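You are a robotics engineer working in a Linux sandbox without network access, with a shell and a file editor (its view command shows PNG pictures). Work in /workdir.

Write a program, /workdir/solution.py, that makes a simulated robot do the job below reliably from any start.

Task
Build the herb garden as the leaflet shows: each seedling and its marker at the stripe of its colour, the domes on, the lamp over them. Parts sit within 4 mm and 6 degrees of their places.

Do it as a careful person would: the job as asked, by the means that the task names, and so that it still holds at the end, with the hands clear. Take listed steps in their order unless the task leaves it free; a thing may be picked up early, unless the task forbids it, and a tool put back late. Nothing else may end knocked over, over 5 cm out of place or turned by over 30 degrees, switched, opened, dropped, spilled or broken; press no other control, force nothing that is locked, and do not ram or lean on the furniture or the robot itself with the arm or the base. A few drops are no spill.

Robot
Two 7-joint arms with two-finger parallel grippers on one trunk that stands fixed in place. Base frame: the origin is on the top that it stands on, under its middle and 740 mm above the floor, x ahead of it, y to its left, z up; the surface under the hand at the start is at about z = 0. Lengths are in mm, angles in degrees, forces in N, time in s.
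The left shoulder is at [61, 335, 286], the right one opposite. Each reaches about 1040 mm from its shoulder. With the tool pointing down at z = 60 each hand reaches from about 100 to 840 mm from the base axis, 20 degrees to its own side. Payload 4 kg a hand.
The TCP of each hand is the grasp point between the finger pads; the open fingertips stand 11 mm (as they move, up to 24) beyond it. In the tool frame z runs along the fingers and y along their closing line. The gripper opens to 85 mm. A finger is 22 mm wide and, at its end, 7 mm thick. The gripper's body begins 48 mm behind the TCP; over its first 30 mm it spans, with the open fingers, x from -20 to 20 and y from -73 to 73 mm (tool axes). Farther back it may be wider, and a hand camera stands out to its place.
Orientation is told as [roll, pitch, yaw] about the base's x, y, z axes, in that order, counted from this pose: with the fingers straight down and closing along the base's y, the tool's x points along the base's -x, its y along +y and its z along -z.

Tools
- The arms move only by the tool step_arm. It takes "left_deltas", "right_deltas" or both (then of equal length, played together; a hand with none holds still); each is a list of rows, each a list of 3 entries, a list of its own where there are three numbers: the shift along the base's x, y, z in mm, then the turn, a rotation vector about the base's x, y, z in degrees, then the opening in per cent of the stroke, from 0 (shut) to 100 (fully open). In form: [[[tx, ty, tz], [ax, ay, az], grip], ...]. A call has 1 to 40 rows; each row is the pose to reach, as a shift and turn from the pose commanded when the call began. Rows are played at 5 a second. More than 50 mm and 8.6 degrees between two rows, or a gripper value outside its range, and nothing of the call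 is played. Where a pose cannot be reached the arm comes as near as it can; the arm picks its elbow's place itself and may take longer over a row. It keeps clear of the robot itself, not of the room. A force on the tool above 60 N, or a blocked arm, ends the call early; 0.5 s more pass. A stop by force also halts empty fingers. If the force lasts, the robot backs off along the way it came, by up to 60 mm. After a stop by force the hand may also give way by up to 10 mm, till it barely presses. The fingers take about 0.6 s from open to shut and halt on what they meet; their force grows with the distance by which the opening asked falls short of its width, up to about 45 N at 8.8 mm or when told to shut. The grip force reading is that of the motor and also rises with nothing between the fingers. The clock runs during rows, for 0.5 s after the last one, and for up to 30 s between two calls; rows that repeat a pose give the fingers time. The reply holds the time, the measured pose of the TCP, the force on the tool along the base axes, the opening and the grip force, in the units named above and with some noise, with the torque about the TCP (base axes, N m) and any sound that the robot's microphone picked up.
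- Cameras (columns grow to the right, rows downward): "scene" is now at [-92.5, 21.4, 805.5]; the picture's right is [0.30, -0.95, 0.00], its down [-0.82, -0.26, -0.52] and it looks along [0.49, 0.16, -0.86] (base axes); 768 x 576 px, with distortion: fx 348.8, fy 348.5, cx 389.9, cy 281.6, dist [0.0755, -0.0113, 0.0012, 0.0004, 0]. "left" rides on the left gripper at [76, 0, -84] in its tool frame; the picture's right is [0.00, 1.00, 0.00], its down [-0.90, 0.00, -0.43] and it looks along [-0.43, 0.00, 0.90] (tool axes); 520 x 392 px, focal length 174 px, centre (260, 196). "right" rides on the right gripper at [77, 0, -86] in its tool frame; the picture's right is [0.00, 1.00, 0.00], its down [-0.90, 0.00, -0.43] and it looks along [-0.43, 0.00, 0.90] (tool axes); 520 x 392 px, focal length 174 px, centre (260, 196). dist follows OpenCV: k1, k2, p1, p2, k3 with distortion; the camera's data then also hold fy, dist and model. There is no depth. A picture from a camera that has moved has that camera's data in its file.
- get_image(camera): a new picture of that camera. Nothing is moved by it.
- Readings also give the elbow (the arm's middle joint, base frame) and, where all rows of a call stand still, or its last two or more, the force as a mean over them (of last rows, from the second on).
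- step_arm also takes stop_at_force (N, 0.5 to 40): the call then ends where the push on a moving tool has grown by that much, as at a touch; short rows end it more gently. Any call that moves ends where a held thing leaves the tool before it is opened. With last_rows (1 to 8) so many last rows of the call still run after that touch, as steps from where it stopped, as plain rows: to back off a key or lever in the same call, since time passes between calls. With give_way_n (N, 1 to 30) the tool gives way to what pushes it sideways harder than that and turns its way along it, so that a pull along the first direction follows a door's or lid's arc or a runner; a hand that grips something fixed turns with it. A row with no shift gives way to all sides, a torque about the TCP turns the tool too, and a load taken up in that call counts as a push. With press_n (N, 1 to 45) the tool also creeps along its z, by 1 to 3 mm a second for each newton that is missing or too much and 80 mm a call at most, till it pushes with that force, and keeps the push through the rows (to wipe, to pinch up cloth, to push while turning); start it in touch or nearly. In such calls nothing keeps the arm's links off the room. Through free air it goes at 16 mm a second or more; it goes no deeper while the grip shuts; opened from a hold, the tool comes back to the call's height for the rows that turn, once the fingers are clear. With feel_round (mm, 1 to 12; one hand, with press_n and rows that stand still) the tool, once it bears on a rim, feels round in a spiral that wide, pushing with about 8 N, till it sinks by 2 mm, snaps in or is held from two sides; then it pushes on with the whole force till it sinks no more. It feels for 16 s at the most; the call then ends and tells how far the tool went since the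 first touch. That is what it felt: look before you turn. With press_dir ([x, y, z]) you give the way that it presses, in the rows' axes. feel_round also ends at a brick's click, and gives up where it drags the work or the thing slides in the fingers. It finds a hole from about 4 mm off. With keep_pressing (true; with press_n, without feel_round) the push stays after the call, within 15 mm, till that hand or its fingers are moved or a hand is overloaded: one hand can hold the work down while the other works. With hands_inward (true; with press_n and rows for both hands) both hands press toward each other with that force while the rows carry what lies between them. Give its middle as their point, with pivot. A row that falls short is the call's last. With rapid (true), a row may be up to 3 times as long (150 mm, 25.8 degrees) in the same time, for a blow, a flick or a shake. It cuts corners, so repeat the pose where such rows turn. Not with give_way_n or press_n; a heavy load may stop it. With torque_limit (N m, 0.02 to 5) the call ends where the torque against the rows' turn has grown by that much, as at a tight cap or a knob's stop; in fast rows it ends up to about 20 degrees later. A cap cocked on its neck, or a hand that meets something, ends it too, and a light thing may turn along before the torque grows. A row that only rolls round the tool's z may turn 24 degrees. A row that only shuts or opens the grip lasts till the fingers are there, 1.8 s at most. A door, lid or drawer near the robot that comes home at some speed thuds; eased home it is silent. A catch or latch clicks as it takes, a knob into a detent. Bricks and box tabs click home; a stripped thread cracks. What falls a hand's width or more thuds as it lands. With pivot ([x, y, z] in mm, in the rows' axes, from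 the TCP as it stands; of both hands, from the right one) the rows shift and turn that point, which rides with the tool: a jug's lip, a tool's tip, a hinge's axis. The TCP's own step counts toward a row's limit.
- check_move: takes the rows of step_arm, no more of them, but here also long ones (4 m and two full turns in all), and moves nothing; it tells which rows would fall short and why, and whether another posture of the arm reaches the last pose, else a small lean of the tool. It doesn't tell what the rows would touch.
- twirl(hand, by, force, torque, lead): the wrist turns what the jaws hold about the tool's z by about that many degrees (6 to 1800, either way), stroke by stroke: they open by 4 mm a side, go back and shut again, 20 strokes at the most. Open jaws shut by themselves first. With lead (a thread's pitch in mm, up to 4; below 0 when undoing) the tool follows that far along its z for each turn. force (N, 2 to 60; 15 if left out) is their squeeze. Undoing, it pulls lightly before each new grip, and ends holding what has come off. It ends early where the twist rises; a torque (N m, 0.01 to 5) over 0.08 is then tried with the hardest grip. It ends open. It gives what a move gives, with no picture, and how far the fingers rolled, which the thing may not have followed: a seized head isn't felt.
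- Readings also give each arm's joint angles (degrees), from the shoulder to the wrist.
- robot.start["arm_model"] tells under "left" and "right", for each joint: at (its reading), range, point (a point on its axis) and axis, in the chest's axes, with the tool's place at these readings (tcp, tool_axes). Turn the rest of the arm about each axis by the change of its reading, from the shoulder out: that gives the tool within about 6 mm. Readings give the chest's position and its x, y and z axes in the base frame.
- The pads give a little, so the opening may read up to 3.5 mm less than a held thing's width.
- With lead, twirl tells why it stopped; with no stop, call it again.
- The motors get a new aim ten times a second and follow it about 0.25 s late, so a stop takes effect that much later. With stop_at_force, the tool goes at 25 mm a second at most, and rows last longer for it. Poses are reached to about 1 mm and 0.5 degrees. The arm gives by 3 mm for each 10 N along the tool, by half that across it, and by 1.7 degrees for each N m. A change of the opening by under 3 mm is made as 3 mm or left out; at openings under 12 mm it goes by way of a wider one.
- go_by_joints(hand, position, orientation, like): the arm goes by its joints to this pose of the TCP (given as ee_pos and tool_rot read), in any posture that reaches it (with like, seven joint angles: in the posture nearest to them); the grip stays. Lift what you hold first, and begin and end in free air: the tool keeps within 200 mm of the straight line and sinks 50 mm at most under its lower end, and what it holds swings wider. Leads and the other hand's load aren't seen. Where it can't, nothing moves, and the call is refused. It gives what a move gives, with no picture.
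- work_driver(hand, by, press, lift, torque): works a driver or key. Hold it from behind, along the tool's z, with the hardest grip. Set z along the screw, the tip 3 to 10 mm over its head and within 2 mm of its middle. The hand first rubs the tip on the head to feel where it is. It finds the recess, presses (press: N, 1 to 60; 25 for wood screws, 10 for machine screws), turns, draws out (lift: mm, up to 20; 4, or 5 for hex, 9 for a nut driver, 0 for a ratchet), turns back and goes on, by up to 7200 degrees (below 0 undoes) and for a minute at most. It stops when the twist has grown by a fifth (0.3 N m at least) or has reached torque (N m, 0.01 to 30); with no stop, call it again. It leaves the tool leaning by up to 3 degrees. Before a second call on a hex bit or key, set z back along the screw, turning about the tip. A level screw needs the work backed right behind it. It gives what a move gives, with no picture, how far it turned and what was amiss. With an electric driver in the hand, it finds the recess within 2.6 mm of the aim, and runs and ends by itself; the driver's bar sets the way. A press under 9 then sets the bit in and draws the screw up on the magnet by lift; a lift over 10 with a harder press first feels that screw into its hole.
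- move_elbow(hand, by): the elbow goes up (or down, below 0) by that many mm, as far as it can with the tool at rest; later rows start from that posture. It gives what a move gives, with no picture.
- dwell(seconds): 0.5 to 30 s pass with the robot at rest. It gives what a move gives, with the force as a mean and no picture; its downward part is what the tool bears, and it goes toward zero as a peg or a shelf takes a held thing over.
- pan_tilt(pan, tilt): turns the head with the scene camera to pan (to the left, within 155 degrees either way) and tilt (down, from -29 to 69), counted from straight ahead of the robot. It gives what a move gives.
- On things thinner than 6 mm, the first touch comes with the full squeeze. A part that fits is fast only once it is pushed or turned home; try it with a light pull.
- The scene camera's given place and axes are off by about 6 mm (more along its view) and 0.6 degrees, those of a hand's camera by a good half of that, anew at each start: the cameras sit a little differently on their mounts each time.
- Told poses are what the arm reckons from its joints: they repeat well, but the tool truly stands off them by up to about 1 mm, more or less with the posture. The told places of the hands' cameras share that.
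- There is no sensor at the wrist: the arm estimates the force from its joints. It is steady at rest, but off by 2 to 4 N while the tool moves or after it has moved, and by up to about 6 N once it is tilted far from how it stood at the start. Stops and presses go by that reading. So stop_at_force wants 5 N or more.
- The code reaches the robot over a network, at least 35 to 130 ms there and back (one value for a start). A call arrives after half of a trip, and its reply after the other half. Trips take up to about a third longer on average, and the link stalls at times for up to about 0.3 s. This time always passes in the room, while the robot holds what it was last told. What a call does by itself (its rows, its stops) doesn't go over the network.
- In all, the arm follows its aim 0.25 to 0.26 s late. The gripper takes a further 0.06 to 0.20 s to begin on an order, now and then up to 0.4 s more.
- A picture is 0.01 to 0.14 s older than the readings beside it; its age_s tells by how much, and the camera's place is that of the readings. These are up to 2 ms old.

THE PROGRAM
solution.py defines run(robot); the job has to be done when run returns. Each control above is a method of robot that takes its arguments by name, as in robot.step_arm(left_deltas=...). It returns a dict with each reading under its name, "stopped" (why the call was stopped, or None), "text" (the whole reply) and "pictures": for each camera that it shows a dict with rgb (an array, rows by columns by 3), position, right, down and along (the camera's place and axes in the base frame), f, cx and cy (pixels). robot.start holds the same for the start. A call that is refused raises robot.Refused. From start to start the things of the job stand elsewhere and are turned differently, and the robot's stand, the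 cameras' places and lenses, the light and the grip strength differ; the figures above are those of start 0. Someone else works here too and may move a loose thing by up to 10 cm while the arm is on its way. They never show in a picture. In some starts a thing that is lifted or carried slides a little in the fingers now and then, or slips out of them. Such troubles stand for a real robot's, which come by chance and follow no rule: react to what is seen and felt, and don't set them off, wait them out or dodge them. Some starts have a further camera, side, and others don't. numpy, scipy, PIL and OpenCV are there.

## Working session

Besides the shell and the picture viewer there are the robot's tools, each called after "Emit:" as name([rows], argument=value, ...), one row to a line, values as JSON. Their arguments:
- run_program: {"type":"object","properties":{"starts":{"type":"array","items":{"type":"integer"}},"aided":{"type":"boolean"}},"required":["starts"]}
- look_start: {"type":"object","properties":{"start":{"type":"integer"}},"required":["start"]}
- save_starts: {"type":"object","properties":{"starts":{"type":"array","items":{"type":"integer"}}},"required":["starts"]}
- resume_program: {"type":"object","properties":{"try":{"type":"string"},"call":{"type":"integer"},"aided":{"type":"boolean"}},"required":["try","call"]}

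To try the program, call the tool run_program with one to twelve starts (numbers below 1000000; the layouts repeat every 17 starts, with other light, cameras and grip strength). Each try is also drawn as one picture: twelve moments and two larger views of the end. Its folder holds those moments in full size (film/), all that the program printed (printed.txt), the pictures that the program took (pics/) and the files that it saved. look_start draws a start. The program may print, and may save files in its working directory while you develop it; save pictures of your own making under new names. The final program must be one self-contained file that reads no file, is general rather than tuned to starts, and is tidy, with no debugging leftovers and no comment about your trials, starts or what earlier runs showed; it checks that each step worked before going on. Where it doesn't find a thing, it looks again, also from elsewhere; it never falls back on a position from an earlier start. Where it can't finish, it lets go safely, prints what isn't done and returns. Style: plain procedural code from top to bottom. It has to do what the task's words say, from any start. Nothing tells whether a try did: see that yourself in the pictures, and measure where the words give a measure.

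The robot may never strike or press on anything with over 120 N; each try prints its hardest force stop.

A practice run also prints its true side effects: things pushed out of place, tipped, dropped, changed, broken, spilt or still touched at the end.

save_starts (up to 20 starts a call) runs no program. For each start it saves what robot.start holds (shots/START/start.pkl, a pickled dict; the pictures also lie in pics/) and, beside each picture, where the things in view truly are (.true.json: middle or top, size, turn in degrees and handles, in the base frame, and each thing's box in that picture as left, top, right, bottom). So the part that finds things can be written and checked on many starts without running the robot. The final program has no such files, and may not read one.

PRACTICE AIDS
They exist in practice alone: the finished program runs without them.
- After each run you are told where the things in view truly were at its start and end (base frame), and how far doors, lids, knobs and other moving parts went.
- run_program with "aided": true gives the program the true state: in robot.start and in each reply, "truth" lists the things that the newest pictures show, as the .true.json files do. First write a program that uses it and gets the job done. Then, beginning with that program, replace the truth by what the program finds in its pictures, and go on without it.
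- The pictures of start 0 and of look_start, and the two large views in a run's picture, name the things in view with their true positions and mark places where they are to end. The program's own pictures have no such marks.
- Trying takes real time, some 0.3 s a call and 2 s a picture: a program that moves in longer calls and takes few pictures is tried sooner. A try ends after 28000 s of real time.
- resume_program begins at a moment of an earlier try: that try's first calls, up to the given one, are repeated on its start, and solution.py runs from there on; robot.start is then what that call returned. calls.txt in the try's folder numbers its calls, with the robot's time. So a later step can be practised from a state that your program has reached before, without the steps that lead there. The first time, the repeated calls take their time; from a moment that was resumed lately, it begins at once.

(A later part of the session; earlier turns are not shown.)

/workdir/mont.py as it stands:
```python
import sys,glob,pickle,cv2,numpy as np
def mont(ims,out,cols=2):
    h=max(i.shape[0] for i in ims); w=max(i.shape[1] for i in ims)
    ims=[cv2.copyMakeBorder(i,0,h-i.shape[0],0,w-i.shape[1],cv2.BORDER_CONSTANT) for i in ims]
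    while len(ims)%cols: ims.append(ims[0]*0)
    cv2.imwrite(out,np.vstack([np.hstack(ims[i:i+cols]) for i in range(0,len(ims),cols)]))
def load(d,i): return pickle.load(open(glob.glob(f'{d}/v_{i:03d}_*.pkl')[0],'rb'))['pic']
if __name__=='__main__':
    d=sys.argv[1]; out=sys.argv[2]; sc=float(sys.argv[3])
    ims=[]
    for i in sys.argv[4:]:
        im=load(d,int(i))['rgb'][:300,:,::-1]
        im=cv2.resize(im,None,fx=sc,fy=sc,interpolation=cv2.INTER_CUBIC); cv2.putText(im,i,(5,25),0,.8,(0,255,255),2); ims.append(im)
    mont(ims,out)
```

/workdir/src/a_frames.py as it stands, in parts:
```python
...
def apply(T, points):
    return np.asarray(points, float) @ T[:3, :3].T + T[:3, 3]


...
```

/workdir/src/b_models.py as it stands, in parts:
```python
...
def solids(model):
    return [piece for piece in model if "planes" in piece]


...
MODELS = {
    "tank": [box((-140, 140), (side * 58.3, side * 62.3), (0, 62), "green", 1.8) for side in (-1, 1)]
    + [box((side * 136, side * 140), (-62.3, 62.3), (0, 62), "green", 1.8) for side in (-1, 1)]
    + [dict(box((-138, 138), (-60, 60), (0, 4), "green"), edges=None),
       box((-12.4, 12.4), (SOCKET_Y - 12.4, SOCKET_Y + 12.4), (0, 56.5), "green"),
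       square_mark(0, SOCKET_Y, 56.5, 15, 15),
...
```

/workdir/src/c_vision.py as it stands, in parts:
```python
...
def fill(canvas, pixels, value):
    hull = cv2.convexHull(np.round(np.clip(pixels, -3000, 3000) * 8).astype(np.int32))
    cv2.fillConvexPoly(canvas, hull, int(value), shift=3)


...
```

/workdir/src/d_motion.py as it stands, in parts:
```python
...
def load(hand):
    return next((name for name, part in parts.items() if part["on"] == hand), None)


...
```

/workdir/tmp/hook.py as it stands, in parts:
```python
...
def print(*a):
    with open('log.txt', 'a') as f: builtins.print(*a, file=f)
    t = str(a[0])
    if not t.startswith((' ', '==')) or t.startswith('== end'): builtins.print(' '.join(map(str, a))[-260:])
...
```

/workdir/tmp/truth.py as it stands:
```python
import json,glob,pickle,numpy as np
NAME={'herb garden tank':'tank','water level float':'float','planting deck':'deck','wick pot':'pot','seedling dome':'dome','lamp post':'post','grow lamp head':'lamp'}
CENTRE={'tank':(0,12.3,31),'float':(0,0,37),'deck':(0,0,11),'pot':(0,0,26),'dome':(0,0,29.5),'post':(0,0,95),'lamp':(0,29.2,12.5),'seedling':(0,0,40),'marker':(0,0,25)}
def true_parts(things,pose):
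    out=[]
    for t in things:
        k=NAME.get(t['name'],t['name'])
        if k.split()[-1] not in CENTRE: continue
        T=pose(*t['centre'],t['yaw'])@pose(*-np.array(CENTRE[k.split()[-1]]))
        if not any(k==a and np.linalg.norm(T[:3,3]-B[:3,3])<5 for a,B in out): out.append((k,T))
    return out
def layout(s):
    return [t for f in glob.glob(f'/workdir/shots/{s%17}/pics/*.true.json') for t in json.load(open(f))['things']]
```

```bash
cd /workdir && cat src/d_motion.py src/e_survey.py
```

```text
# ---------------------------------------------------------------- where the parts are

def relocate(name, T):
    """Give a part a new pose; whatever sits on it goes along."""
    change = T @ inverse(parts[name]["pose"])
    for other, part in parts.items():
        if part["on"] == name:
            relocate(other, change @ part["pose"])
    parts[name]["pose"] = T


def root(name):
    """The lowest part of the stack that a part belongs to."""
    return root(parts[name]["on"]) if parts[name]["on"] in parts else name


def load(hand):
    return next((name for name, part in parts.items() if part["on"] == hand), None)


def held(hand):
    """The pose of a hand's load in its tool frame."""
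    return inverse(state["tool"][hand]) @ parts[load(hand)]["pose"]


# ---------------------------------------------------------------- room round the arms

def partner(hand):
    return HANDS[1 - HANDS.index(hand)]


def room(points, names):
    """How far each point is from the table, the walls, the clutter and those of these parts that rest."""
    distance = np.minimum(points[:, 2], clutter_distance(points))
    for part in (parts[name] for name in names if name not in carried()):
        local, corners = apply(inverse(part["pose"]), points), corners_of(part["model"])
        close = np.flatnonzero(((local > corners.min(0) - 60) & (local < corners.max(0) + 60)).all(1))
        for piece in solids(part["model"]):
            gaps = (local[close] @ piece["planes"][:, :3].T + piece["planes"][:, 3]).max(1, initial=-99.)
            distance[close] = np.minimum(distance[close], gaps)
    return np.minimum(distance, -off_table(points, walls=True))


def arm_points(hand, T, elbow=None):
    """Points along the upper arm, the forearm and the hand, ending at the camera."""
    _, upright, wrist = posture(hand, T)
    joints = [SHOULDER[hand], upright if elbow is None else elbow, wrist, T[:3, 3] - 30 * T[:3, 2]]
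    links = [np.linspace(a, b, 5)[1:] for a, b in zip(joints, joints[1:])]
    return np.vstack(links + [apply(T, [60., 0., -110.])])


def margins(hand, poses, width, cargo=()):
    """For each tool pose, the room to spare at many points of the hand, its cargo and the arm."""
    pads, links = finger_spans(width)
    groups = [(skin(pads, 8), 0.), (skin(links, 14), 3.), (skin(HAND_BODY, 20), 9.), (np.reshape(cargo, (-1, 3)), 0.)]
    points = np.vstack([group for group, _ in groups])
    needs = np.concatenate([np.full(len(group), need) for group, need in groups])
    spare = room(np.vstack([apply(T, points) for T in poses]), parts).reshape(len(poses), -1) - needs
    arms = np.vstack([arm_points(hand, T)[3:10] for T in poses])
    fixed = np.minimum(norm(arms[:, :2]) + 20, norm(arms[:, :2] - SHOULDER[partner(hand)][:2]) - 20)
    around = np.minimum.reduce([fixed - 40, clutter_distance(arms), -off_table(arms, walls=True)]) - 65
    return np.hstack([spare, around.reshape(len(poses), -1)])


def cargo_points(name):
    """Points on the edges of a part, in its own frame."""
    return np.vstack([piece["corners"] if piece["edges"] is None else piece["edges"][:, :3]
                      for piece in parts[name]["model"]])


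def arm_gap(hand, poses, other_pose):
    """The least gap between an arm at these poses and the other arm at its pose."""
    mine = np.vstack([arm_points(hand, T) for T in poses])
    return norm(mine[:, None] - arm_points(partner(hand), other_pose)).min() - 130


# ---------------------------------------------------------------- moving

def take_readings(reply):
    """Note where the tools are. The aim, from which rows count, is drawn toward the measured pose."""
    state["reply"] = reply
    for hand in HANDS:
        T = pose(*reply[hand + "_ee_pos"], *reply[hand + "_tool_rot"][::-1]) @ TOLD_DOWN
        if load(hand):
            relocate(load(hand), T @ held(hand))
        error = difference(state["aim"].get(hand, T), T)
        state["tool"][hand], state["aim"][hand] = T, displaced(T, -0.7 * error * (norm(error) < 2.))


def width_of(hand):
    return state["reply"][hand + "_grip_width"]


def follow(hand, poses, **options):
    """Lead the tool through these poses; returns why it was stopped, if it was."""
    for first in range(0, len(poses), 40):
        steps = [difference(state["aim"][hand], T).tolist() for T in poses[first:first + 40]]
        rows = [[step[:3], step[3:], state["grip"][hand]] for step in steps]
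        state["aim"][hand] = poses[first + len(rows) - 1]
        take_readings(state["robot"].step_arm(**{hand + "_deltas": rows}, **options))
        if state["reply"]["stopped"]:
            break
    return state["reply"]["stopped"]


def spaced(path, step, turn):
    """Poses along a path from 0 to 1, at most step and turn apart."""
    fine = [path(u) for u in np.linspace(0., 1., 9)]
    gaps = np.array([difference(A, B) for A, B in zip(fine, fine[1:])])
    count = int(8 * max(norm(gaps[:, :3]).max() / step, norm(gaps[:, 3:]).max() / turn)) + 1
    return [path(k / count) for k in range(1, count + 1)]


def line(A, B, step):
    return spaced(lambda u: displaced(A, u * difference(A, B)), step, min(step, 7.))


def slide(hand, goal, step=30., **options):
    return follow(hand, line(state["aim"][hand], goal, step), **options)


def creep(hand, goal, step=5., force=10.):
    """Go straight to a pose slowly, stopping at a touch."""
    return slide(hand, goal, step, stop_at_force=force)


def set_grip(hand, width):
    state["grip"][hand] = float(np.clip(100 * width / STROKE, 0., 100.))
    follow(hand, [state["aim"][hand]] * 2)


def route(hand, goal):
    """The lowest free way to a pose: up, round the shoulder and down; None if there is none."""
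    start, name = state["tool"][hand], load(hand)
    cargo = apply(held(hand), cargo_points(name)) if name else ()
    width = max(width_of(hand), state["grip"][hand] * STROKE / 100)
    given = margins(hand, [start, goal], width, cargo).min(0) - 3
    a, b, best, most = to_polar(hand, start), to_polar(hand, goal), None, 0.
    for height, radii in itertools.product(np.arange(max(a[2], b[2]), 520., 35.), ((0, 999), (300, 400), (480, 999))):
        reach = np.sqrt(700 ** 2 - (height + 24) ** 2)
        vias = [np.r_[p[0], min(np.clip(p[1], *radii), reach), height, p[3:]] for p in (a, b)]
        poses = []
        for p, q in zip([a] + vias, vias + [b]):
            if norm(q - p) > 0.5:
                poses += spaced(lambda u: from_polar(hand, p + u * (q - p)), 36. if name else 44., 7.5)
                poses.append(poses[-1])
        poses = poses[:-1] or [goal]
        if max(strain(hand, T) for T in poses) < 100 + strain(hand, start):
            spare = margins(hand, poses, width, cargo).min(0)
            tightest = spare[spare < given].min(initial=20.)
            if tightest > most + 2:
                best, most = poses, tightest
            if most >= 18:
                break
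    return best


def make_way(hand, poses):
    """Park the other arm clear of these poses of a hand."""
    other = partner(hand)
    poses = poses[::2] + [poses[-1], state["tool"][hand]]
    heading = np.clip(to_polar(other, state["tool"][other])[3], -90., 90.)
    best, way = arm_gap(hand, poses, state["tool"][other]), None
    for azimuth in range(0, 101, 20):
        spot = from_polar(other, [SIDE[other] * azimuth, 320., 330., heading, 0., 0.])
        gap = arm_gap(hand, poses, spot)
        if best < 110 and gap > best + 10 and margins(other, [spot], STROKE).min() > 10:
            found = route(other, spot)
            if found and arm_gap(other, found, state["tool"][hand]) > 20:
                best, way = gap, found
    if way:
        follow(other, way)
    if arm_gap(hand, poses, state["tool"][other]) < 0:
        raise RuntimeError("the other arm is in the way")


def go_by_joints(hand, goal):
    orientation = Rotation.from_matrix((goal @ TOLD_DOWN)[:3, :3]).as_euler("xyz", degrees=True)
    take_readings(state["robot"].go_by_joints(hand=hand, position=goal[:3, 3].tolist(), orientation=orientation.tolist(),
                                              like=posture(hand, goal)[0].tolist()))


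def raise_elbow(hand):
    """Bring an elbow that has wandered sideways back to the top."""
    T = state["tool"][hand]
    drift = np.array(state["reply"][hand + "_elbow"]) - posture(hand, T)[1]
    if norm(drift) > 100 or drift[1] * SIDE[hand] > 45:
        high = raised(T, max(0., 280. - T[2, 3]))
        if strain(hand, high) < 100 and margins(hand, [high], STROKE).min() > 40:
            slide(hand, high, 44.)
            go_by_joints(hand, high)


def travel(hand, goal):
    """Take a hand through free air to a pose."""
    if not load(hand):
        raise_elbow(hand)
    poses = route(hand, goal)
    if poses is None:
        raise RuntimeError(f"no free way for the {hand} hand")
    make_way(hand, poses)
    stopped = follow(hand, poses)
    if stopped or norm(difference(state["tool"][hand], goal)[:3]) > 10:
        raise RuntimeError(f"the {hand} hand did not arrive: {stopped or 'out of reach'}")


def snapshot(hand):
    view = make_view(hand, state["robot"].get_image(camera=hand)["pictures"][hand], width_of(hand))
    carve(view)
    return view


# ---------------------------------------------------------------- looking round

def look_at(point, distance, hands=HANDS, earlier=()):
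    """Take a picture of a point from a free place, and from another side than the earlier views."""
    options = []
    for hand, heading, lean in itertools.product(hands, range(0, 360, 20), (-15., 0., 15.)):
        T = pose(yaw=heading, pitch=lean) @ CAMERA_AHEAD
        T[:3, 3] = point - apply(T @ inverse(state["tool_in_camera"][hand]), [0., -0.1 * distance, distance])
        away = difference(state["tool"][hand], T)
        likeness = sum(max(0., 100. - norm(difference(view["tool"], T)[3:])) for view in earlier)
        options.append((strain(hand, T) + 0.01 * norm(away[:3]) + 0.02 * norm(away[3:]) + 0.1 * (likeness + abs(lean)),
                        hand, T))
    for _, hand, T in sorted(options, key=lambda option: option[0]):
        if strain(hand, T) < 60 and margins(hand, [T], STROKE).min() > 25 and route(hand, T):
            state["grip"][hand] = 100.
            travel(hand, T)
            return snapshot(hand)
    return None


def hiding_places(near):
    """Points of the table to look at: unexplained low things first, then a grid, the nearest first."""
    clutter_distance(np.zeros((1, 3)))
    heights = (state["clutter"] < 0).sum(2)
    labels, count = ndimage.label(heights > 0)
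    lumps = [GRID_CORNER[:2] + CELL * np.argwhere(labels == i).mean(0) for i in range(1, count + 1)
             if heights[labels == i].max() * CELL < 150]
    grid = np.array(list(itertools.product(np.arange(80., 800., 220.), np.arange(-880., 900., 220.))))
    spots = sorted(grid[off_table(grid) < 0], key=lambda spot: norm(spot - near[:2]))
    return [np.r_[spot, 30.] for spot in lumps + spots]


def missing():
    return [name for kind in WANTED for name in names_of(kind) if name not in parts]


def survey_from_above():
    """Bring both arms into their upright posture and picture the table from above."""
    for hand in sorted(HANDS, key=lambda hand: SIDE[hand] * state["tool"][hand][1, 3]):
        go_by_joints(hand, from_polar(hand, [0., 330., 330., -SIDE[hand] * 100., 0., 0.]))
    views = [snapshot(hand) for hand in HANDS]
    for hand in HANDS:
        travel(hand, from_polar(hand, [-SIDE[hand] * 40., 400., 340., 0., 0., 0.]))
        views.append(snapshot(hand))
        for y in (60., 280., 500., 720.):
            row = (pose(x, SIDE[hand] * y, 355.) @ CAMERA_AHEAD for x in np.arange(640., 380., -20.))
            lookout = next((T for T in row if strain(hand, T) < 6 and margins(hand, [T], STROKE).min() > 25), None)
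            if lookout is not None and route(hand, lookout):
                travel(hand, lookout)
                views.append(snapshot(hand))
        travel(hand, from_polar(hand, [0., 330., 340., 0., 0., 0.]))
        views.append(snapshot(hand))
    return views


def read_colours(views, name, patches):
    """The herb whose colour each of three patches on a part has; by hue, purple < red < yellow."""
    for attempt in range(5):
        hues = [[], [], []]
        for view, (i, patch) in itertools.product(views, enumerate(patches)):
            area = paint(view, [patch], parts[name]["pose"], np.zeros(view["clear"].shape, np.uint8)) > 0
            hue, strength, _ = cv2.cvtColor(view["image"], cv2.COLOR_RGB2HSV)[area & view["clear"]].T
            hues[i] += list(wrap(hue[strength > 0.25]))
        if min(map(len, hues)) > 30:
            middles = [np.median(hue) for hue in hues]
            if np.diff(np.sort(middles)).min() > 12:
                return [("thyme", "basil", "chives")[rank] for rank in np.argsort(np.argsort(middles))]
        view = look_at(apply(parts[name]["pose"], patches[1]["middle"]), 260., earlier=views[len(views) - attempt:])
        views += [view] if view else []
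    raise RuntimeError(f"the colours on the {name} cannot be read")


def survey():
    """Find every part, calibrate the cameras and read the colours; returns the herbs in the deck's order."""
    views = survey_from_above()
    take_stock(views)
    adjust(views, 2.)
    for view in views:
        carve(view)
    for spot in hiding_places(np.array([300., 0.])):
        view = missing() and look_at(spot, 330.)
        if view:
            views.append(view)
            take_stock(views)
    if missing():
        raise RuntimeError("not found: " + ", ".join(missing()))
    for hand in HANDS:
        close = []
        for distance in (250., 230., 250.):
            view = look_at(apply(parts["tank"]["pose"], [0., 0., 40.]), distance, [hand], close)
            close += [view] if view else []
        views += close
    calibrate(views)
    state["calibrated"] = True
    stripes = [box((x - 17, x + 17), (STRIPE_Y - 5, STRIPE_Y + 5), (5, 6)) for x in STATIONS]
    herbs = read_colours(views, "deck", stripes)
    markers = read_colours(views, "full rack", MODELS["full rack"][2:])
    rack = parts.pop("full rack")["pose"]
    parts["rack"] = dict(model=MODELS["rack"], pose=rack, on=None)
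    contents = [(herb + " marker", pose(x, 0., 8.)) for herb, x in zip(markers, RACK_SLOTS)]
    for name, place in contents + [("post", pose(RACK_POST, 0., 6.))]:
        parts[name] = dict(model=MODELS[name], pose=rack @ place, on="rack")
    return herbs
```

```bash
cd /workdir && cat src/f_job.py; cat tmp/hook.py; cat build.py; cat tmp/ed.py
```

```text
# ---------------------------------------------------------------- keeping track of the parts

NEARBY, SNUG = (3., 3., 0.7, 0.15, 0.15, 1.5), (0.8, 0.8, 0.4, 0.1, 0.1, 0.4)
LEANING, IN_PLACE = (0.8, 0.8, 0.4, 0.7, 0.7, 1.), (2., 2., 2., 2., 2., 2.)
FIRM, SHIFTED, TURNED = (1., 0.6, 1., 0.4, 1., 0.4), (5., 0.6, 5., 0.4, 1.5, 0.4), (6., 0.6, 6., 0.4, 10., 0.4)


def kind_of(name):
    return name.rstrip(" 123").split()[-1]


def recognise(view, name, spread, frame=None):
    """Fit a part from where it is thought to be; the merit says how well edges and colour agree."""
    model, others = parts[name]["model"], all_but(name)
    found = fit(view, model, parts[name]["pose"], spread, others, frame)
    share = 1. if kind_of(name) == "dome" and parts[name]["on"] else colour_share(view, model, found["pose"], others)
    found["merit"] = min(found["support"], share + 0.1) * (found["count"] > 15)
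    return found


def move_stack(name, T):
    """Give a part a new pose, and with it the stack that it belongs to."""
    base = root(name)
    relocate(base, T @ inverse(parts[name]["pose"]) @ parts[base]["pose"])


def settle(name):
    """Lay the estimate of a loose part flat again, in the stance in which it rests."""
    stance = parts[name].get("stance", np.eye(4))
    flat = parts[name]["pose"] @ inverse(stance)
    relocate(name, pose(*flat[:2, 3], 0., bearing(flat[:, 0])) @ stance)


def anchor(name):
    """The part by which the stack of a part is best recognised."""
    return "deck" if root(name) == root("deck") else root(name)


def spot(view, name):
    """Update a resting part and its stack from a view, also where it has been moved; whether the view shows it."""
    settle(root(name))
    base = anchor(name)
    model, before = parts[base]["model"], parts[base]["pose"]
    best = recognise(view, base, NEARBY)
    if best["merit"] < 0.5:
        strangers = [other for other in parts if root(other) != root(base)]
        turns = 1 if base.rstrip(" 123") in ROUND else 20
        for _, T in search(view, model, [before], turns, silhouettes(view, strangers), 3, (before[:3, 3], 250.)):
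            move_stack(base, T)
            move_stack(base, recognise(view, base, FROM_AFAR)["pose"])
            found = recognise(view, base, NEARBY)
            best = found if found["merit"] > best["merit"] + 0.1 else best
    move_stack(base, best["pose"] if best["merit"] > 0.35 else before)
    if name != base:
        found = recognise(view, name, SNUG if name == "tank" else LEANING)
        if found["merit"] > 0.5:
            relocate(name, found["pose"])
    return best["merit"] > 0.35


def review(view, around):
    """Update the loose parts near a point that the view shows well."""
    for name, part in parts.items():
        near = norm(part["pose"][:2, 3] - around[:2]) < 280
        strangers = [other for other in parts if root(other) != root(name)]
        if near and name == anchor(name) and name not in ["robot"] + carried():
            if share_in_sight(view, part["model"], part["pose"], strangers) > 0.7:
                spot(view, name)


def find(name):
    """Look for a part, first where it was and then all over the table."""
    views, last = [], parts[name]["pose"][:3, 3] + [0., 0., 25.]
    for point in [last, last] + hiding_places(last):
        view = look_at(point, 300., earlier=views[-1:])
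        if view:
            views.append(view)
            if spot(view, name):
                return
    raise RuntimeError("it is nowhere to be seen")


def measure_load(view):
    """Update the pose of the part in the fingers, where it may have slid; thin cups are squeezed there."""
    hand, name = view["hand"], load(view["hand"])
    part, grip = parts[name], view["tool"] @ pose(z=fingertip(width_of(hand)) - 8)
    narrowing = (width_of(hand) + 0.7) / part["width"] if kind_of(name) in ("pot", "dome") else 1.
    squeeze = inverse(part["hold"]) @ np.diag([1., narrowing, 1., 1.]) @ part["hold"]
    start, best = view["tool"] @ part["hold"] @ squeeze, None
    for spread in (FIRM, SHIFTED, TURNED):
        found = fit(view, part["model"], start, spread, all_but(name), grip)
        found["hold"] = inverse(view["tool"]) @ found["pose"] @ inverse(squeeze)
        if best is None or (best["support"] < 0.75 and found["support"] > best["support"] + 0.15):
            part["hold"], best = part["hold"] if best is None else found["hold"], found
    if best["support"] < 0.3:
        raise RuntimeError("it does not sit in the fingers as it should")
    relocate(name, state["tool"][hand] @ best["hold"])


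# ---------------------------------------------------------------- choosing a grasp

# Where the fingertips meet a part, its width there and the sides on which the camera may stand.
ALL_ROUND = range(0, 360, 15)
GRIPS = {
    "float": [((0, 0, 60), 7., ALL_ROUND)],
    "deck": [((x, -34, 8), 6., (90, 270)) for x in (40, -40)],
    "pot": [((0, 0, 42.5), 47., ALL_ROUND)],
    "seedling": [((0, 0, 49), 38., ALL_ROUND)],
    "marker": [((0, 0, 29), 4., (0, 180))],
    "dome": [((0, 0, 22), 56.6, ALL_ROUND)],
    "post": [((0, 0, 142), 14., (0, 90, 180, 270))],
    "lamp": [((0, LAMP_ARM, 4), 24.8, (90,))] + [((x, 0, 4), 32., (0, 180)) for x in (32, -32)]
    + [((0, LAMP_ARM, 4), 24.8, (270,))],
}
# In how many directions a part fits its place, and how far it goes into it.
WAYS = {"float": 24, "deck": 1, "pot": 24, "seedling": 24, "marker": 2, "dome": 24, "post": 4, "lamp": 1}
DEPTH = {"float": 17., "deck": 30., "pot": 38., "seedling": 48., "marker": 22., "dome": 44., "post": 37., "lamp": 20.}
LEANS = (0., 15., -15., 30., -30., 45., -45.)
BEST_LEAN = {"marker": 20.}      # lets the camera see the stem under the flange
PICK_GAP, RELEASE_GAP = 16., 10.
SQUEEZE = {"dome": 3.}           # a dome in the full grip turns oval and no longer fits its pot


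def grasp_pose(grip, width, heading, lean):
    """The tool's pose in the part's frame; a leaning pad meets the part near its lower corner."""
    shift = 6 * np.clip(lean / 25, -1, 1)
    rise = (11 - abs(shift)) * abs(np.sin(np.radians(lean)))
    return pose(grip[0], grip[1], grip[2] + rise, heading, lean) @ CAMERA_AHEAD @ pose(-shift, 0., -fingertip(width))


def awkwardness(hand, T, width):
    """A cost for coming straight down to a pose; over 100 where it cannot be done."""
    azimuth, radius = to_polar(hand, T)[:2]
    cost = max(strain(hand, T), strain(hand, raised(T, 90.)))
    cost += 0.02 * max(0., radius - 480) + 0.1 * max(0., abs(azimuth) - 55)
    if cost < 100:
        spare = margins(hand, [raised(T, height) for height in (0., 6., 35., 90., 150.)], width).min(1)
        cost += 100 * (spare.min() < 0.3) + 5 * max(0., 7. - spare[1:].min())
    return cost


def seatings(hand, name, seat, in_hand, width):
    """The cost, the part's turn and the tool's heading for each way to set a part down."""
    options = []
    for turn in np.linspace(0., 360., WAYS[kind_of(name)], endpoint=False):
        T = seat @ pose(yaw=turn) @ inverse(in_hand)
        options.append((awkwardness(hand, T, width + RELEASE_GAP), turn, to_polar(hand, T)[3]))
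    return options


def choose_grasp(name, start, seat):
    """The hand, grasp and width that serve best both at a part's start and at its seat; None if none does."""
    least, best = 100., None
    for lean, hand, (rank, (grip, width, headings)) in itertools.product(LEANS, HANDS, enumerate(GRIPS[kind_of(name)])):
        ends, now = None, to_polar(hand, state["tool"][hand])[3]
        for heading in headings:
            grasp = grasp_pose(grip, width, heading, lean)
            facing = to_polar(hand, start @ grasp)[3]
            cost = 0.25 * abs(lean - BEST_LEAN.get(kind_of(name), 0.)) + rank + 0.01 * abs(facing - now)
            cost += awkwardness(hand, start @ grasp, width + PICK_GAP) if cost < least else 0.
            if cost < least:
                if ends is None or WAYS[kind_of(name)] != len(headings):
                    ends = seatings(hand, name, seat, inverse(grasp), width)
                cost += min(end + 0.015 * abs(there - facing) for end, _, there in ends)
                if cost < least:
                    least, best = cost, (hand, grasp, width)
    return best


def halfway_place(name, seat):
    """A free place on the table to which the part can be taken, and from which it can reach its seat."""
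    start, outline_points = parts[name]["pose"], cargo_points(name)
    spots = sorted(itertools.product(np.arange(140., 560., 60.), np.arange(-660., 700., 60.)),
                   key=lambda spot: norm(spot - start[:2, 3]) + 0.5 * norm(spot - seat[:2, 3]))
    others, tried = all_but(name), 0
    for (x, y), yaw in itertools.product(spots, np.arange(0., 360. / WAYS[kind_of(name)], 45.)):
        place = pose(x, y, 0., yaw)
        if tried < 40 and room(apply(place, outline_points * [1, 1, 0]) + [0., 0., 25.], others).min() > 24:
            tried += 1
            if choose_grasp(name, start, place) and choose_grasp(name, place, seat):
                return place
    raise RuntimeError("no hand can take it to its place")


# ---------------------------------------------------------------- picking up and setting in

def skyline(point):
    """The height that clears the garden near a point, and all loose parts anywhere."""
    near = norm(point[:2] - parts["tank"]["pose"][:2, 3]) < 300
    return max([85.] + [top(name) for name in parts if near and root(name) == "tank" and name != "post"])


def holds(hand):
    return abs(width_of(hand) - parts[load(hand)]["width"] + 1.) < 3. + 0.02 * width_of(hand)


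def check_hold(hand):
    if not holds(hand):
        raise RuntimeError(f"the fingers stand {width_of(hand):.1f} mm apart and do not hold it")


def pick_up(name, hand, grasp, width):
    """Look at a part from above, take it with this grasp and lift it."""
    planned = parts[name]["pose"] @ grasp
    state["grip"][hand] = 100 * (width + PICK_GAP) / STROKE
    travel(hand, raised(planned, max(45., skyline(planned[:3, 3]) + 40 - planned[2, 3])))
    view = snapshot(hand)
    review(view, planned[:3, 3])
    if not spot(view, name):
        find(name)
        raise RuntimeError("it had to be looked for")
    goal = parts[name]["pose"] @ grasp
    if norm(difference(planned, goal)) > 12 or margins(hand, [goal], width + PICK_GAP).min() < -0.7:
        raise RuntimeError("it is not where it was first seen")
    slide(hand, raised(goal, state["tool"][hand][2, 3] - goal[2, 3]))
    if creep(hand, raised(goal, 4.)):
        raise RuntimeError("the fingers met something on the way down")
    if not spot(snapshot(hand), name) or norm(difference(goal, parts[name]["pose"] @ grasp)[:3]) > 6:
        raise RuntimeError("it is not between the fingers")
    slide(hand, parts[name]["pose"] @ grasp, 3.)
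    set_grip(hand, width - SQUEEZE.get(kind_of(name), STROKE))
    off = difference(np.eye(4), inverse(state["tool"][hand]) @ parts[name]["pose"] @ grasp)
    hold = twist(off * [1, 0, 1, 0, 1, 0]) @ inverse(grasp)
    parts[name].update(on=hand, pose=state["tool"][hand] @ hold, hold=hold, width=width)
    check_hold(hand)
    withdraw(hand, 60.)
    check_hold(hand)


def take_aim(hand, host):
    """Measure in one picture the part in the fingers and the part that is to take it."""
    check_hold(hand)
    view = snapshot(hand)
    measure_load(view)
    if host != "robot" and not spot(view, host):
        raise RuntimeError(f"the {host} is not where it was")


def set_in(hand, name, host, seat):
    """Carry the part over its seat, lower it home and let go."""
    depth, width = DEPTH[kind_of(name)] if host != "robot" else 0., parts[name]["width"]
    for _ in range(4):
        heading = to_polar(hand, state["tool"][hand])[3]
        options = seatings(hand, name, parts[host]["pose"] @ seat, held(hand), width)
        cost, turn, _ = min(options, key=lambda option: option[0] + 0.015 * abs(option[2] - heading))
        if cost >= 100:
            raise RuntimeError("its place cannot be reached with this hold")
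        planned = parts[host]["pose"] @ seat @ pose(yaw=turn)
        hover = max(depth + 25, skyline(planned[:3, 3]) + 18 - planned[2, 3])
        travel(hand, raised(planned, hover) @ inverse(held(hand)))
        take_aim(hand, host)
        if norm(difference(planned, parts[host]["pose"] @ seat @ pose(yaw=turn))) < 12:
            break
    turned = seat @ pose(yaw=turn)
    slide(hand, over_seat(hand, host, turned, hover - 10))
    if creep(hand, over_seat(hand, host, turned, depth + 6)):
        raise RuntimeError("it met something above its place")
    lower_home(hand, host, turned, depth)
    set_grip(hand, width + RELEASE_GAP)
    parts[name].update(on=host if host != "robot" else None, pose=parts[host]["pose"] @ seat)
    withdraw(hand, 55.)


def over_seat(hand, host, seat, height):
    """The tool's pose at which its load is this high above a seat."""
    return raised(parts[host]["pose"] @ seat, height) @ inverse(held(hand))


def corner_first(hand, host, seat):
    """Dip one corner of the deck into the tank, draw it against the walls and level the deck.

    Returns the seat as it then lies.
    """
    corner = pose(-135., -57.5)
    for shift, z, pitch, roll in ((0., 18., 0., 0.), (2.5, 14., 0., 0.), (2.5, 4., -1.9, 4.5), (-1.3, 4., -1.9, 4.5),
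                                  (-1.3, 4., -1.9, 0.), (-1.1, 4., 0., 0.)):
        tipped = seat @ corner @ pose(shift, shift, z, 0., pitch, roll) @ inverse(corner)
        goal = over_seat(hand, host, tipped, 0.)
        if follow(hand, spaced(lambda u: displaced(state["aim"][hand], u * difference(state["aim"][hand], goal)), 2.5, 1.),
                  stop_at_force=8.):
            return None
    return seat @ pose(-0.8, -0.8)


def lower_home(hand, host, seat, depth):
    """Lower the load to a touch. Where that comes too high, lift it, measure anew and try a little aside."""
    name = load(hand)
    for attempt in range(10):
        take_aim(hand, host)
        reach, angle = 0.5 * np.sqrt(max(attempt - 1, 0)), 2.4 * attempt
        tried = seat @ pose(reach * np.cos(angle), reach * np.sin(angle))
        slide(hand, over_seat(hand, host, tried, depth + 3), 3.)
        if name == "deck" and host == "tank":
            tried = corner_first(hand, host, tried)
        if tried is not None:
            creep(hand, over_seat(hand, host, tried, -3. if kind_of(name) in SQUEEZE else -8.), 2.5, 7.)
        height = parts[name]["pose"][2, 3] - (parts[host]["pose"] @ seat)[2, 3]
        print("   depth", attempt, difference(parts[host]["pose"] @ seat, parts[name]["pose"]).round(1))
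        if tried is not None and height < 5:
            return
        if 1.5 < abs(height - depth) < 8 and kind_of(name) in ("marker", "post"):
            sight = parts[name]["pose"][:3, 3] - (state["tool"][hand] @ inverse(state["tool_in_camera"][hand]))[:3, 3]
            relocate(name, displaced(parts[name]["pose"], sight * (depth - height) / sight[2]))
            parts[name]["hold"] = held(hand)
        slide(hand, raised(state["aim"][hand], max(depth - height, 0.) + 4), 4.)
    raise RuntimeError("it does not go into its place")


def withdraw(hand, height):
    """Go straight up, gently at first."""
    here = state["aim"][hand]
    follow(hand, line(here, raised(here, 12.), 5.) + line(raised(here, 12.), raised(here, height), 18.))


def check_seated(hand, name, host, seat):
    """Measure in a new picture how the part sits."""
    view = snapshot(hand)
    spot(view, host)
    found = recognise(view, name, IN_PLACE)
    print("   seated", name, round(found["support"], 2), difference(parts[name]["pose"], found["pose"]).round(1))


def free_hands():
    """Open the fingers that hold nothing and rise clear; whether both hands are free."""
    for hand in HANDS:
        name = load(hand)
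        if name and holds(hand):
            return False
        if name:
            parts[name].update(on=None, lost=True)
            set_grip(hand, 20.)
        if state["tool"][hand][2, 3] < 200:
            withdraw(hand, 70.)
    return True


# ---------------------------------------------------------------- the job

FLOAT_Z, DECK_Z, POT_Z, SEEDLING_Z, MARKER_Z, DOME_Z, POST_Z, LAMP_Z = 8., 52., -32., -28., -16., 9., 20., 170.


def leaflet(herbs):
    """The leaflet's steps: each part, the part that takes it and its pose there."""
    stations = list(enumerate(zip(STATIONS, herbs), 1))
    return ([("float", "tank", pose(*RING, FLOAT_Z)), ("deck", "tank", pose(z=DECK_Z))]
            + [(f"pot {i}", "deck", pose(x, HOLE_Y, POT_Z)) for i, (x, _) in stations]
            + [(herb + " seedling", "deck", pose(x, HOLE_Y, SEEDLING_Z)) for _, (x, herb) in stations]
            + [(herb + " marker", "deck", pose(x, SLOT_Y, MARKER_Z)) for _, (x, herb) in stations]
            + [(f"dome {i}", "deck", pose(x, HOLE_Y, DOME_Z)) for i, (x, _) in stations]
            + [("post", "tank", pose(0., SOCKET_Y, POST_Z)), ("lamp", "post", pose(0., -LAMP_ARM, LAMP_Z))])


def install(name, host, seat):
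    """Put one part into its place; whether that worked."""
    for _ in range(4):
        try:
            if parts[name].pop("lost", False):
                find(name)
            choice = choose_grasp(name, parts[name]["pose"], parts[host]["pose"] @ seat)
            if choice:
                pick_up(name, *choice)
                set_in(choice[0], name, host, seat)
                check_seated(choice[0], name, host, seat)
                return True
            place = halfway_place(name, parts[host]["pose"] @ seat)
            choice = choose_grasp(name, parts[name]["pose"], place)
            pick_up(name, *choice)
            set_in(choice[0], name, "robot", place)
        except RuntimeError as trouble:
            print(f"{name}: {trouble}")
            if not free_hands():
                return False
    return False


def begin(robot):
    state.update(robot=robot, tool={}, aim={}, grip={hand: 100. for hand in HANDS}, calibrated=False,
                 mount={hand: np.eye(4) for hand in HANDS}, free=np.zeros(len(GRID), bool),
                 bare=np.zeros(len(GRID), bool))
    parts.clear()
    parts["robot"] = dict(model=MODELS["robot"], pose=np.eye(4), on=None)
    take_readings(robot.start)
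    state["tool_in_camera"] = {hand: inverse(told_camera(robot.start["pictures"][hand])) @ state["tool"][hand]
                               for hand in HANDS}


def run(robot):
    begin(robot)
    herbs = survey()
    for name, host, seat in leaflet(herbs):
        if not install(name, host, seat):
            print(f"Not done: the {name} and all steps after it.")
            return
    print("The herb garden is built.")


# ======== development hook
import pickle, time, base64, zlib, traceback
import builtins
def print(*a):
    with open('log.txt', 'a') as f: builtins.print(*a, file=f)
    t = str(a[0])
    if not t.startswith((' ', '==')) or t.startswith('== end'): builtins.print(' '.join(map(str, a))[-260:])
LOG = dict(calls=0, t0=time.time(), pics=0, truth=None)
def snap_state():
    return dict(state={k: (np.packbits(v) if k in ('free', 'bare') else v) for k, v in state.items() if k not in ('robot', 'clutter', 'reply')},
                reply={k: v for k, v in state['reply'].items() if k not in ('pictures', 'truth')},
                parts={n: {k: v for k, v in p.items() if k not in ('sightings', 'model')} for n, p in parts.items()})
def load_state(d):
    state.update({k: (np.unpackbits(v)[:len(GRID)].astype(bool) if k in ('free', 'bare') else v) for k, v in d['state'].items()}, clutter=None, reply=d['reply'])
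    parts.clear()
    for n, p in d['parts'].items(): parts[n] = dict(p, model=MODELS[n.rstrip(' 123')])
class Spy:
    def __init__(s, robot): s.r = robot; s.start = robot.start; s.Refused = robot.Refused
    def __getattr__(s, m):
        def f(**k):
            r = getattr(s.r, m)(**k); LOG['calls'] += 1
            if m == 'get_image':
                LOG['pic'] = r['pictures'][k['camera']]; LOG['truth'] = r.get('truth')
                pickle.dump(dict(snap_state(), hand=k['camera'], pic=LOG['pic'], truth=LOG['truth']), open(f"v_{LOG['calls']:04d}.pkl", 'wb'))
                print(f"  #{LOG['calls']} picture {k['camera']}")
            elif m != 'check_move':
                h = k.get('hand') or ('left' if 'left_deltas' in k else 'right')
                print(f"  #{LOG['calls']} {m[:4]} {h[0]} t{r['t']:.0f} n{len(k.get(h + '_deltas', []))} {r[h + '_ee_pos']} {r[h + '_tool_rot']} F{r[h + '_wrist_force']} w{r[h + '_grip_width']} q{np.round(r[h + '_joint angles']).astype(int).tolist()} {(r['stopped'] or '')[:75]}")
            return r
        return f
def logged(fn, show):
    def g(*a, **k):
        t = time.time(); r = fn(*a, **k); show(r, time.time() - t, *a, **k); return r
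    return g
def _rec(r, dt, view, name, spread, frame=None):
    d = difference(parts[name]['pose'], r['pose'])
    print(f"    rec {name} sp{spread[0]} m{r['merit']:.2f} s{r['support']:.2f} n{r['count']:.0f} d{d.round(1).tolist()}")
recognise = logged(recognise, _rec)
def measure_load(view, f=measure_load):
    h = view['hand']; n = load(h); a = parts[n]['hold']; sup = []
    def spy(*k, f=fit):
        r = f(*k); sup.append(round(r['support'], 2)); return r
    g = globals(); keep = g['fit']; g['fit'] = spy
    try: f(view)
    finally: g['fit'] = keep; print(f"    held {n} {np.array(sup).tolist()} d{difference(a, held(h)).round(1).tolist()}" + (' SLID' if parts[n]['hold'] is not a else ''))
choose_grasp = logged(choose_grasp, lambda r, dt, name, start, seat: print(f"    grasp {name} " + (f"{r[0]} {to_polar(r[0], start @ r[1]).round().tolist()} at {r[1][:3, 3].round().tolist()}" if r else "NONE") + f" {dt:.1f}s"))
calibrate = logged(calibrate, lambda r, dt, v: print('    mounts', [difference(np.eye(4), state['mount'][h]).round(2).tolist() for h in HANDS], {n: (p['pose'][:2, 3].round(1).tolist(), round(float(bearing(p['pose'][:, 0])), 1), len(p.get('sightings', []))) for n, p in parts.items()}))
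_install, _run, _survey = install, run, survey
def install(name, host, seat):
    if RESUME and name in RESUME['done']: return True
    print(f"== {name} call {LOG['calls']} t {state['reply']['t']:.0f} wall {time.time() - LOG['t0']:.0f}")
    pickle.dump(dict(snap_state(), done=list(LOG['done']), herbs=LOG['herbs'], calls=LOG['calls']), open(f"s_{name.replace(' ', '_')}.pkl", 'wb'))
    ok = _install(name, host, seat); LOG['done'].append(name)
    return ok
def survey():
    if RESUME:
        reply = state['reply']; load_state(RESUME); state.setdefault('aim', {}); take_readings(reply); LOG['done'] = list(RESUME['done']); LOG['herbs'] = RESUME['herbs']; LOG['calls'] = RESUME['calls']
    else:
        LOG['done'] = []; LOG['herbs'] = _survey()
    return LOG['herbs']
def begin(robot, _begin=begin):
    if RESUME:
        state.update(robot=robot, reply=robot.start); return
    _begin(robot)
def run(robot):
    try: _run(Spy(robot))
    except Exception: print(traceback.format_exc())
    print(f"== end t {state['reply']['t']:.0f} wall {time.time() - LOG['t0']:.0f}")
import sys,glob,base64,zlib,pickle
src=''.join(open(f).read() for f in sorted(glob.glob('/workdir/src/*.py')))
args=sys.argv[1:]
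if args!=['final']:
    src+=open('/workdir/tmp/hook.py').read()+'RESUME = None\n'
    for a in args:
        if a.endswith('.pkl'):
            raw=open(a,'rb').read(); print('resume at call',pickle.loads(raw)['calls'])
            src+='RESUME = pickle.loads(zlib.decompress(base64.b64decode(%r)))\n'%base64.b64encode(zlib.compress(raw)).decode()
        else: src+=open(a).read()
compile(src,'solution.py','exec'); open('/workdir/solution.py','w').write(src); print(len(src.splitlines()),'lines')
def sub(f,a,b):
    f='/workdir/src/'+f if '/' not in f else f
    s=open(f).read(); assert s.count(a)==1,(f,s.count(a),a); open(f,'w').write(s.replace(a,b))
def between(f,a,b,new):
    f='/workdir/src/'+f if '/' not in f else f
    s=open(f).read(); i=s.index(a); j=s.index(b,i) if b else len(s); open(f,'w').write(s[:i]+new+s[j:])
A,B,C,D,E,F='a_frames.py','b_models.py','c_vision.py','d_motion.py','e_survey.py','f_job.py'
```

```bash
cd /workdir && ls runs | tail -20 && ls runs/019_start42 | head -20 && cat tmp/dev.py tmp/t7.py tmp/t4.py && ls shots | tr '\n' ' '
```

```text
012_start21
013_start21
014_start18
014_start21
015_start21
016_start21
017_start21
018_start21
019_start34
019_start35
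019_start36
019_start37
019_start38
019_start39
019_start40
019_start41
019_start42
019_start43
019_start44
019_start45
calls.txt
film
film.png
pics
printed.txt
s_basil_marker.pkl
s_basil_seedling.pkl
s_chives_marker.pkl
s_chives_seedling.pkl
s_deck.pkl
s_dome_1.pkl
s_dome_2.pkl
s_dome_3.pkl
s_float.pkl
s_post.pkl
s_pot_1.pkl
s_pot_2.pkl
s_pot_3.pkl
s_thyme_marker.pkl
s_thyme_seedling.pkl
import sys,glob,pickle,time; sys.path[:0]=['/workdir','/workdir/tmp']
exec(''.join(open(f).read() for f in sorted(glob.glob('/workdir/src/*.py'))))
exec(open('/workdir/tmp/hook.py').read()); RESUME=None; del print
from truth import *
from mont import mont
def overlay(view,sc=1.7,names=None):
    im=cv2.resize(view['image'][:,:,::-1].astype(np.uint8),None,fx=sc,fy=sc,interpolation=cv2.INTER_CUBIC)
    for n in (parts if names is None else names):
        p=parts[n]; P,_=visible_edges(view,p['model'],p['pose'],all_but(n))
        for u in project(view,apply(p['pose'],P)): cv2.circle(im,(int((u[0]+.5)*sc),int((u[1]+.5)*sc)),0 if sc<2.5 else 1,(0,255,0),-1)
    return im
def load_view(run,n):
    d=pickle.load(open(f'{run}/v_{n:04d}.pkl','rb')); load_state(d); LOG['truth']=d['truth']
    return make_view(d['hand'],d['pic'],width_of(d['hand']))
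exec(open('/workdir/tmp/dev.py').read())
# t7.py run scale x0 y0 x1 y1 host n n n : raw | after take_aim
run=sys.argv[1]; sc=float(sys.argv[2]); x0,y0,x1,y1=[int(int(a)*sc) for a in sys.argv[3:7]]; host=sys.argv[7]
ims=[]
for a in sys.argv[8:]:
    v=load_view(run,int(a)); name=load(v['hand']); measure_load(v); spot(v,host)
    for names in ([],None):
        im=overlay(v,sc,names)[y0:y1,x0:x1].copy(); cv2.putText(im,a,(5,20),0,.7,(0,255,255),2); ims.append(im)
mont(ims,'tmp/a.png',max(1,min(len(ims),1700//(x1-x0))))
exec(open('/workdir/tmp/dev.py').read())
def why(hand,T,width):
    pads, links = finger_spans(width); n=np.cumsum([len(skin(pads,8)),len(skin(links,14)),len(skin(HAND_BODY,20))])
    m=margins(hand,[raised(T,h) for h in(0,6,30,60)],width)
    return f"{to_polar(hand,T).round().astype(int).tolist()} st{strain(hand,T):.0f} "+' '.join(f'{g[0].min():.1f}/{g[1:].min():.1f}' for g in np.split(m,n,axis=1))
def explain(name,seat,leans=(0,15,-15,30,-30)):
    for hand in HANDS:
      for grip,width,headings in GRIPS[kind_of(name)]:
        for heading in list(headings)[:4]:
          for lean in leans:
            g=grasp_pose(grip,width,heading,lean); T=parts[name]['pose']@g
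            if strain(hand,T)<200: print(hand,grip,heading,lean,why(hand,T,width+PICK_GAP),' -> ',why(hand,seat@g,width+RELEASE_GAP))
if __name__=='__main__':
    d=pickle.load(open(sys.argv[1],'rb')); load_state(d)
    for name,host,seat in leaflet(d['herbs']):
        if name in sys.argv[2:]: print(name); explain(name,parts[host]['pose']@seat)
0 1 10 11 12 13 14 15 16 2 3 4 5 6 7 8 9 
```

View /workdir/start0/pics/000_scene.png

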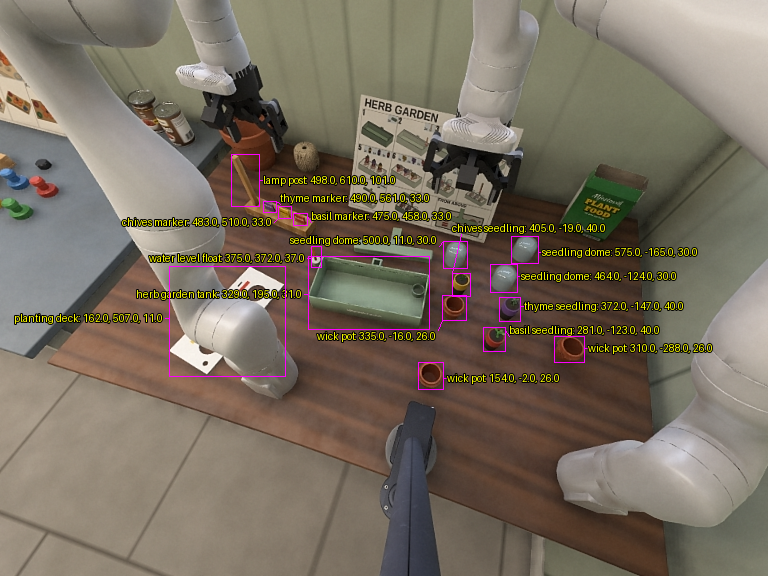

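```bash
cd /workdir && for s in 34 35 37 39 40 45; do echo "--- $s"; grep -nE "^==|grasp|^[a-zA-Z]" runs/019_start$s/printed.txt | tail -9 | cut -c1-170; done
```

```text
--- 34
144:pot 2: the other arm is in the way
146:    grasp pot 2 left [-68.0, 667.0, 64.0, -133.0, 0.0, -0.0] at [0.0, 0.0, 64.0] 0.8s
147:pot 2: the other arm is in the way
148:    grasp pot 2 left [-68.0, 667.0, 64.0, -133.0, 0.0, -0.0] at [0.0, 0.0, 64.0] 0.7s
149:pot 2: the other arm is in the way
150:    grasp pot 2 left [-68.0, 667.0, 64.0, -133.0, 0.0, -0.0] at [0.0, 0.0, 64.0] 0.7s
151:pot 2: the other arm is in the way
152:Not done: the pot 2 and all steps after it.
153:== end t 217 wall 546
--- 35
341:== thyme marker call 208 t 384 wall 880
342:    grasp thyme marker left [-32.0, 316.0, 63.0, -85.0, 30.0, 0.0] at [7.0, 0.0, 55.0] 0.1s
381:== chives marker call 230 t 414 wall 942
382:    grasp chives marker left [-28.0, 315.0, 63.0, -90.0, 15.0, -0.0] at [3.0, 0.0, 55.0] 0.1s
421:== dome 1 call 252 t 446 wall 996
422:    grasp dome 1 right [0.0, 378.0, 41.0, -63.0, -0.0, 0.0] at [0.0, 0.0, 42.0] 0.2s
434:dome 1: the other arm is in the way
436:Not done: the dome 1 and all steps after it.
437:== end t 460 wall 1017
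--- 37
377:chives marker: the other arm is in the way
379:    grasp chives marker right [42.0, 512.0, 63.0, -147.0, 15.0, 0.0] at [3.0, 0.0, 55.0] 0.1s
380:chives marker: the other arm is in the way
381:    grasp chives marker right [42.0, 512.0, 63.0, -147.0, 15.0, 0.0] at [3.0, 0.0, 55.0] 0.1s
382:chives marker: the other arm is in the way
383:    grasp chives marker right [42.0, 512.0, 63.0, -147.0, 15.0, 0.0] at [3.0, 0.0, 55.0] 0.1s
384:chives marker: the other arm is in the way
385:Not done: the chives marker and all steps after it.
386:== end t 401 wall 904
--- 39
78:deck: the other arm is in the way
79:    grasp deck right [80.0, 581.0, 32.0, -81.0, 0.0, 0.0] at [40.0, -34.0, 32.0] 0.1s
80:deck: the other arm is in the way
81:    grasp deck right [80.0, 581.0, 32.0, -81.0, 0.0, 0.0] at [40.0, -34.0, 32.0] 0.1s
82:deck: the other arm is in the way
83:    grasp deck right [80.0, 581.0, 32.0, -81.0, 0.0, 0.0] at [40.0, -34.0, 32.0] 0.1s
84:deck: the other arm is in the way
85:Not done: the deck and all steps after it.
86:== end t 150 wall 413
--- 40
148:pot 2: no free way for the left hand
150:    grasp pot 2 left [-75.0, 656.0, 66.0, -55.0, -15.0, 0.0] at [1.0, 1.0, 66.0] 0.8s
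151:pot 2: no free way for the left hand
152:    grasp pot 2 left [-75.0, 656.0, 66.0, -55.0, -15.0, 0.0] at [1.0, 1.0, 66.0] 0.8s
153:pot 2: no free way for the left hand
154:    grasp pot 2 left [-75.0, 656.0, 66.0, -55.0, -15.0, 0.0] at [1.0, 1.0, 66.0] 0.8s
155:pot 2: no free way for the left hand
156:Not done: the pot 2 and all steps after it.
157:== end t 204 wall 537
--- 45
75:    grasp deck NONE 0.1s
76:    grasp deck NONE 0.1s
77:    grasp deck left [71.0, 281.0, 35.0, 15.0, 15.0, -0.0] at [-40.0, -37.0, 34.0] 0.1s
78:    grasp deck right [75.0, 706.0, 35.0, 15.0, -30.0, 0.0] at [-40.0, -27.0, 35.0] 0.1s
79:    grasp deck left [71.0, 281.0, 35.0, 15.0, 15.0, -0.0] at [-40.0, -37.0, 34.0] 0.1s
103:    grasp deck right [75.0, 706.0, 35.0, 15.0, -30.0, 0.0] at [-40.0, -27.0, 35.0] 0.1s
118:deck: no free way for the right hand
119:Not done: the deck and all steps after it.
120:== end t 192 wall 465
```

```bash
cd /workdir && cat tmp/truth.py && python3 - <<'E'
import json,glob
import numpy as np
for s in range(17):
    T={}
    for f in glob.glob(f'shots/{s}/pics/*.true.json')+glob.glob(f'shots/{s}/*.true.json'):
        d=json.load(open(f))
        d=d if isinstance(d,list) else d.get('things',d)
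        for t in d:
            T[(t['name'],tuple(np.round(t.get('middle',t.get('top'))[:2]).astype(int).tolist()))]=t.get('turn')
    print(s,' '.join(f"{k[0].split()[-1][:4]}{k[1][0]},{k[1][1]}" for k in sorted(T) if k[0].split()[-1] in('tank','deck','post','float','pot','dome','seedling','lamp')))
E
```

```text
import json,glob,pickle,numpy as np
NAME={'herb garden tank':'tank','water level float':'float','planting deck':'deck','wick pot':'pot','seedling dome':'dome','lamp post':'post','grow lamp head':'lamp'}
CENTRE={'tank':(0,12.3,31),'float':(0,0,37),'deck':(0,0,11),'pot':(0,0,26),'dome':(0,0,29.5),'post':(0,0,95),'lamp':(0,29.2,12.5),'seedling':(0,0,40),'marker':(0,0,25)}
def true_parts(things,pose):
    out=[]
    for t in things:
        k=NAME.get(t['name'],t['name'])
        if k.split()[-1] not in CENTRE: continue
        T=pose(*t['centre'],t['yaw'])@pose(*-np.array(CENTRE[k.split()[-1]]))
        if not any(k==a and np.linalg.norm(T[:3,3]-B[:3,3])<5 for a,B in out): out.append((k,T))
    return out
def layout(s):
    return [t for f in glob.glob(f'/workdir/shots/{s%17}/pics/*.true.json') for t in json.load(open(f))['things']]Traceback (most recent call last):
  File "<stdin>", line 9, in <module>
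TypeError: 'NoneType' object is not subscriptable
```

```bash
cd /workdir && cat > tmp/lay.py <<'E'
exec(open('/workdir/tmp/dev.py').read())
ims=[]
for s in range(17):
    P=true_parts(layout(s),pose)
    im=np.full((300,560,3),255,np.uint8); k=0.28
    px=lambda p:np.c_[280-k*p[:,1],250-k*p[:,0]]
    for n,T in P:
        for pc in solids(MODELS[n]):
            c={'tank':(0,150,0),'deck':(160,160,160),'pot':(0,80,220),'dome':(250,200,100),'lamp':(0,220,0),'post':(0,0,0),'float':(0,165,255)}.get(n,(200,0,200))
            fill(im,px(apply(T,pc['corners'])),0) if 0 else cv2.fillConvexPoly(im,cv2.convexHull(px(apply(T,pc['corners'])).astype(np.int32)),c)
    for p in ([60,330],[60,-330],[0,0]): cv2.circle(im,tuple(px(np.array([p]))[0].astype(int).tolist()),14,(0,0,0),1)
    cv2.putText(im,str(s),(5,20),0,.7,(0,0,255),2); cv2.rectangle(im,(0,0),(559,299),(0,0,0),1)
    ims.append(im[40:])
    cv2.putText(ims[-1],str(s),(5,20),0,.7,(0,0,255),2)
mont(ims,'tmp/a.png',3)
E
python3 tmp/lay.py
```

```text
(no output)
```

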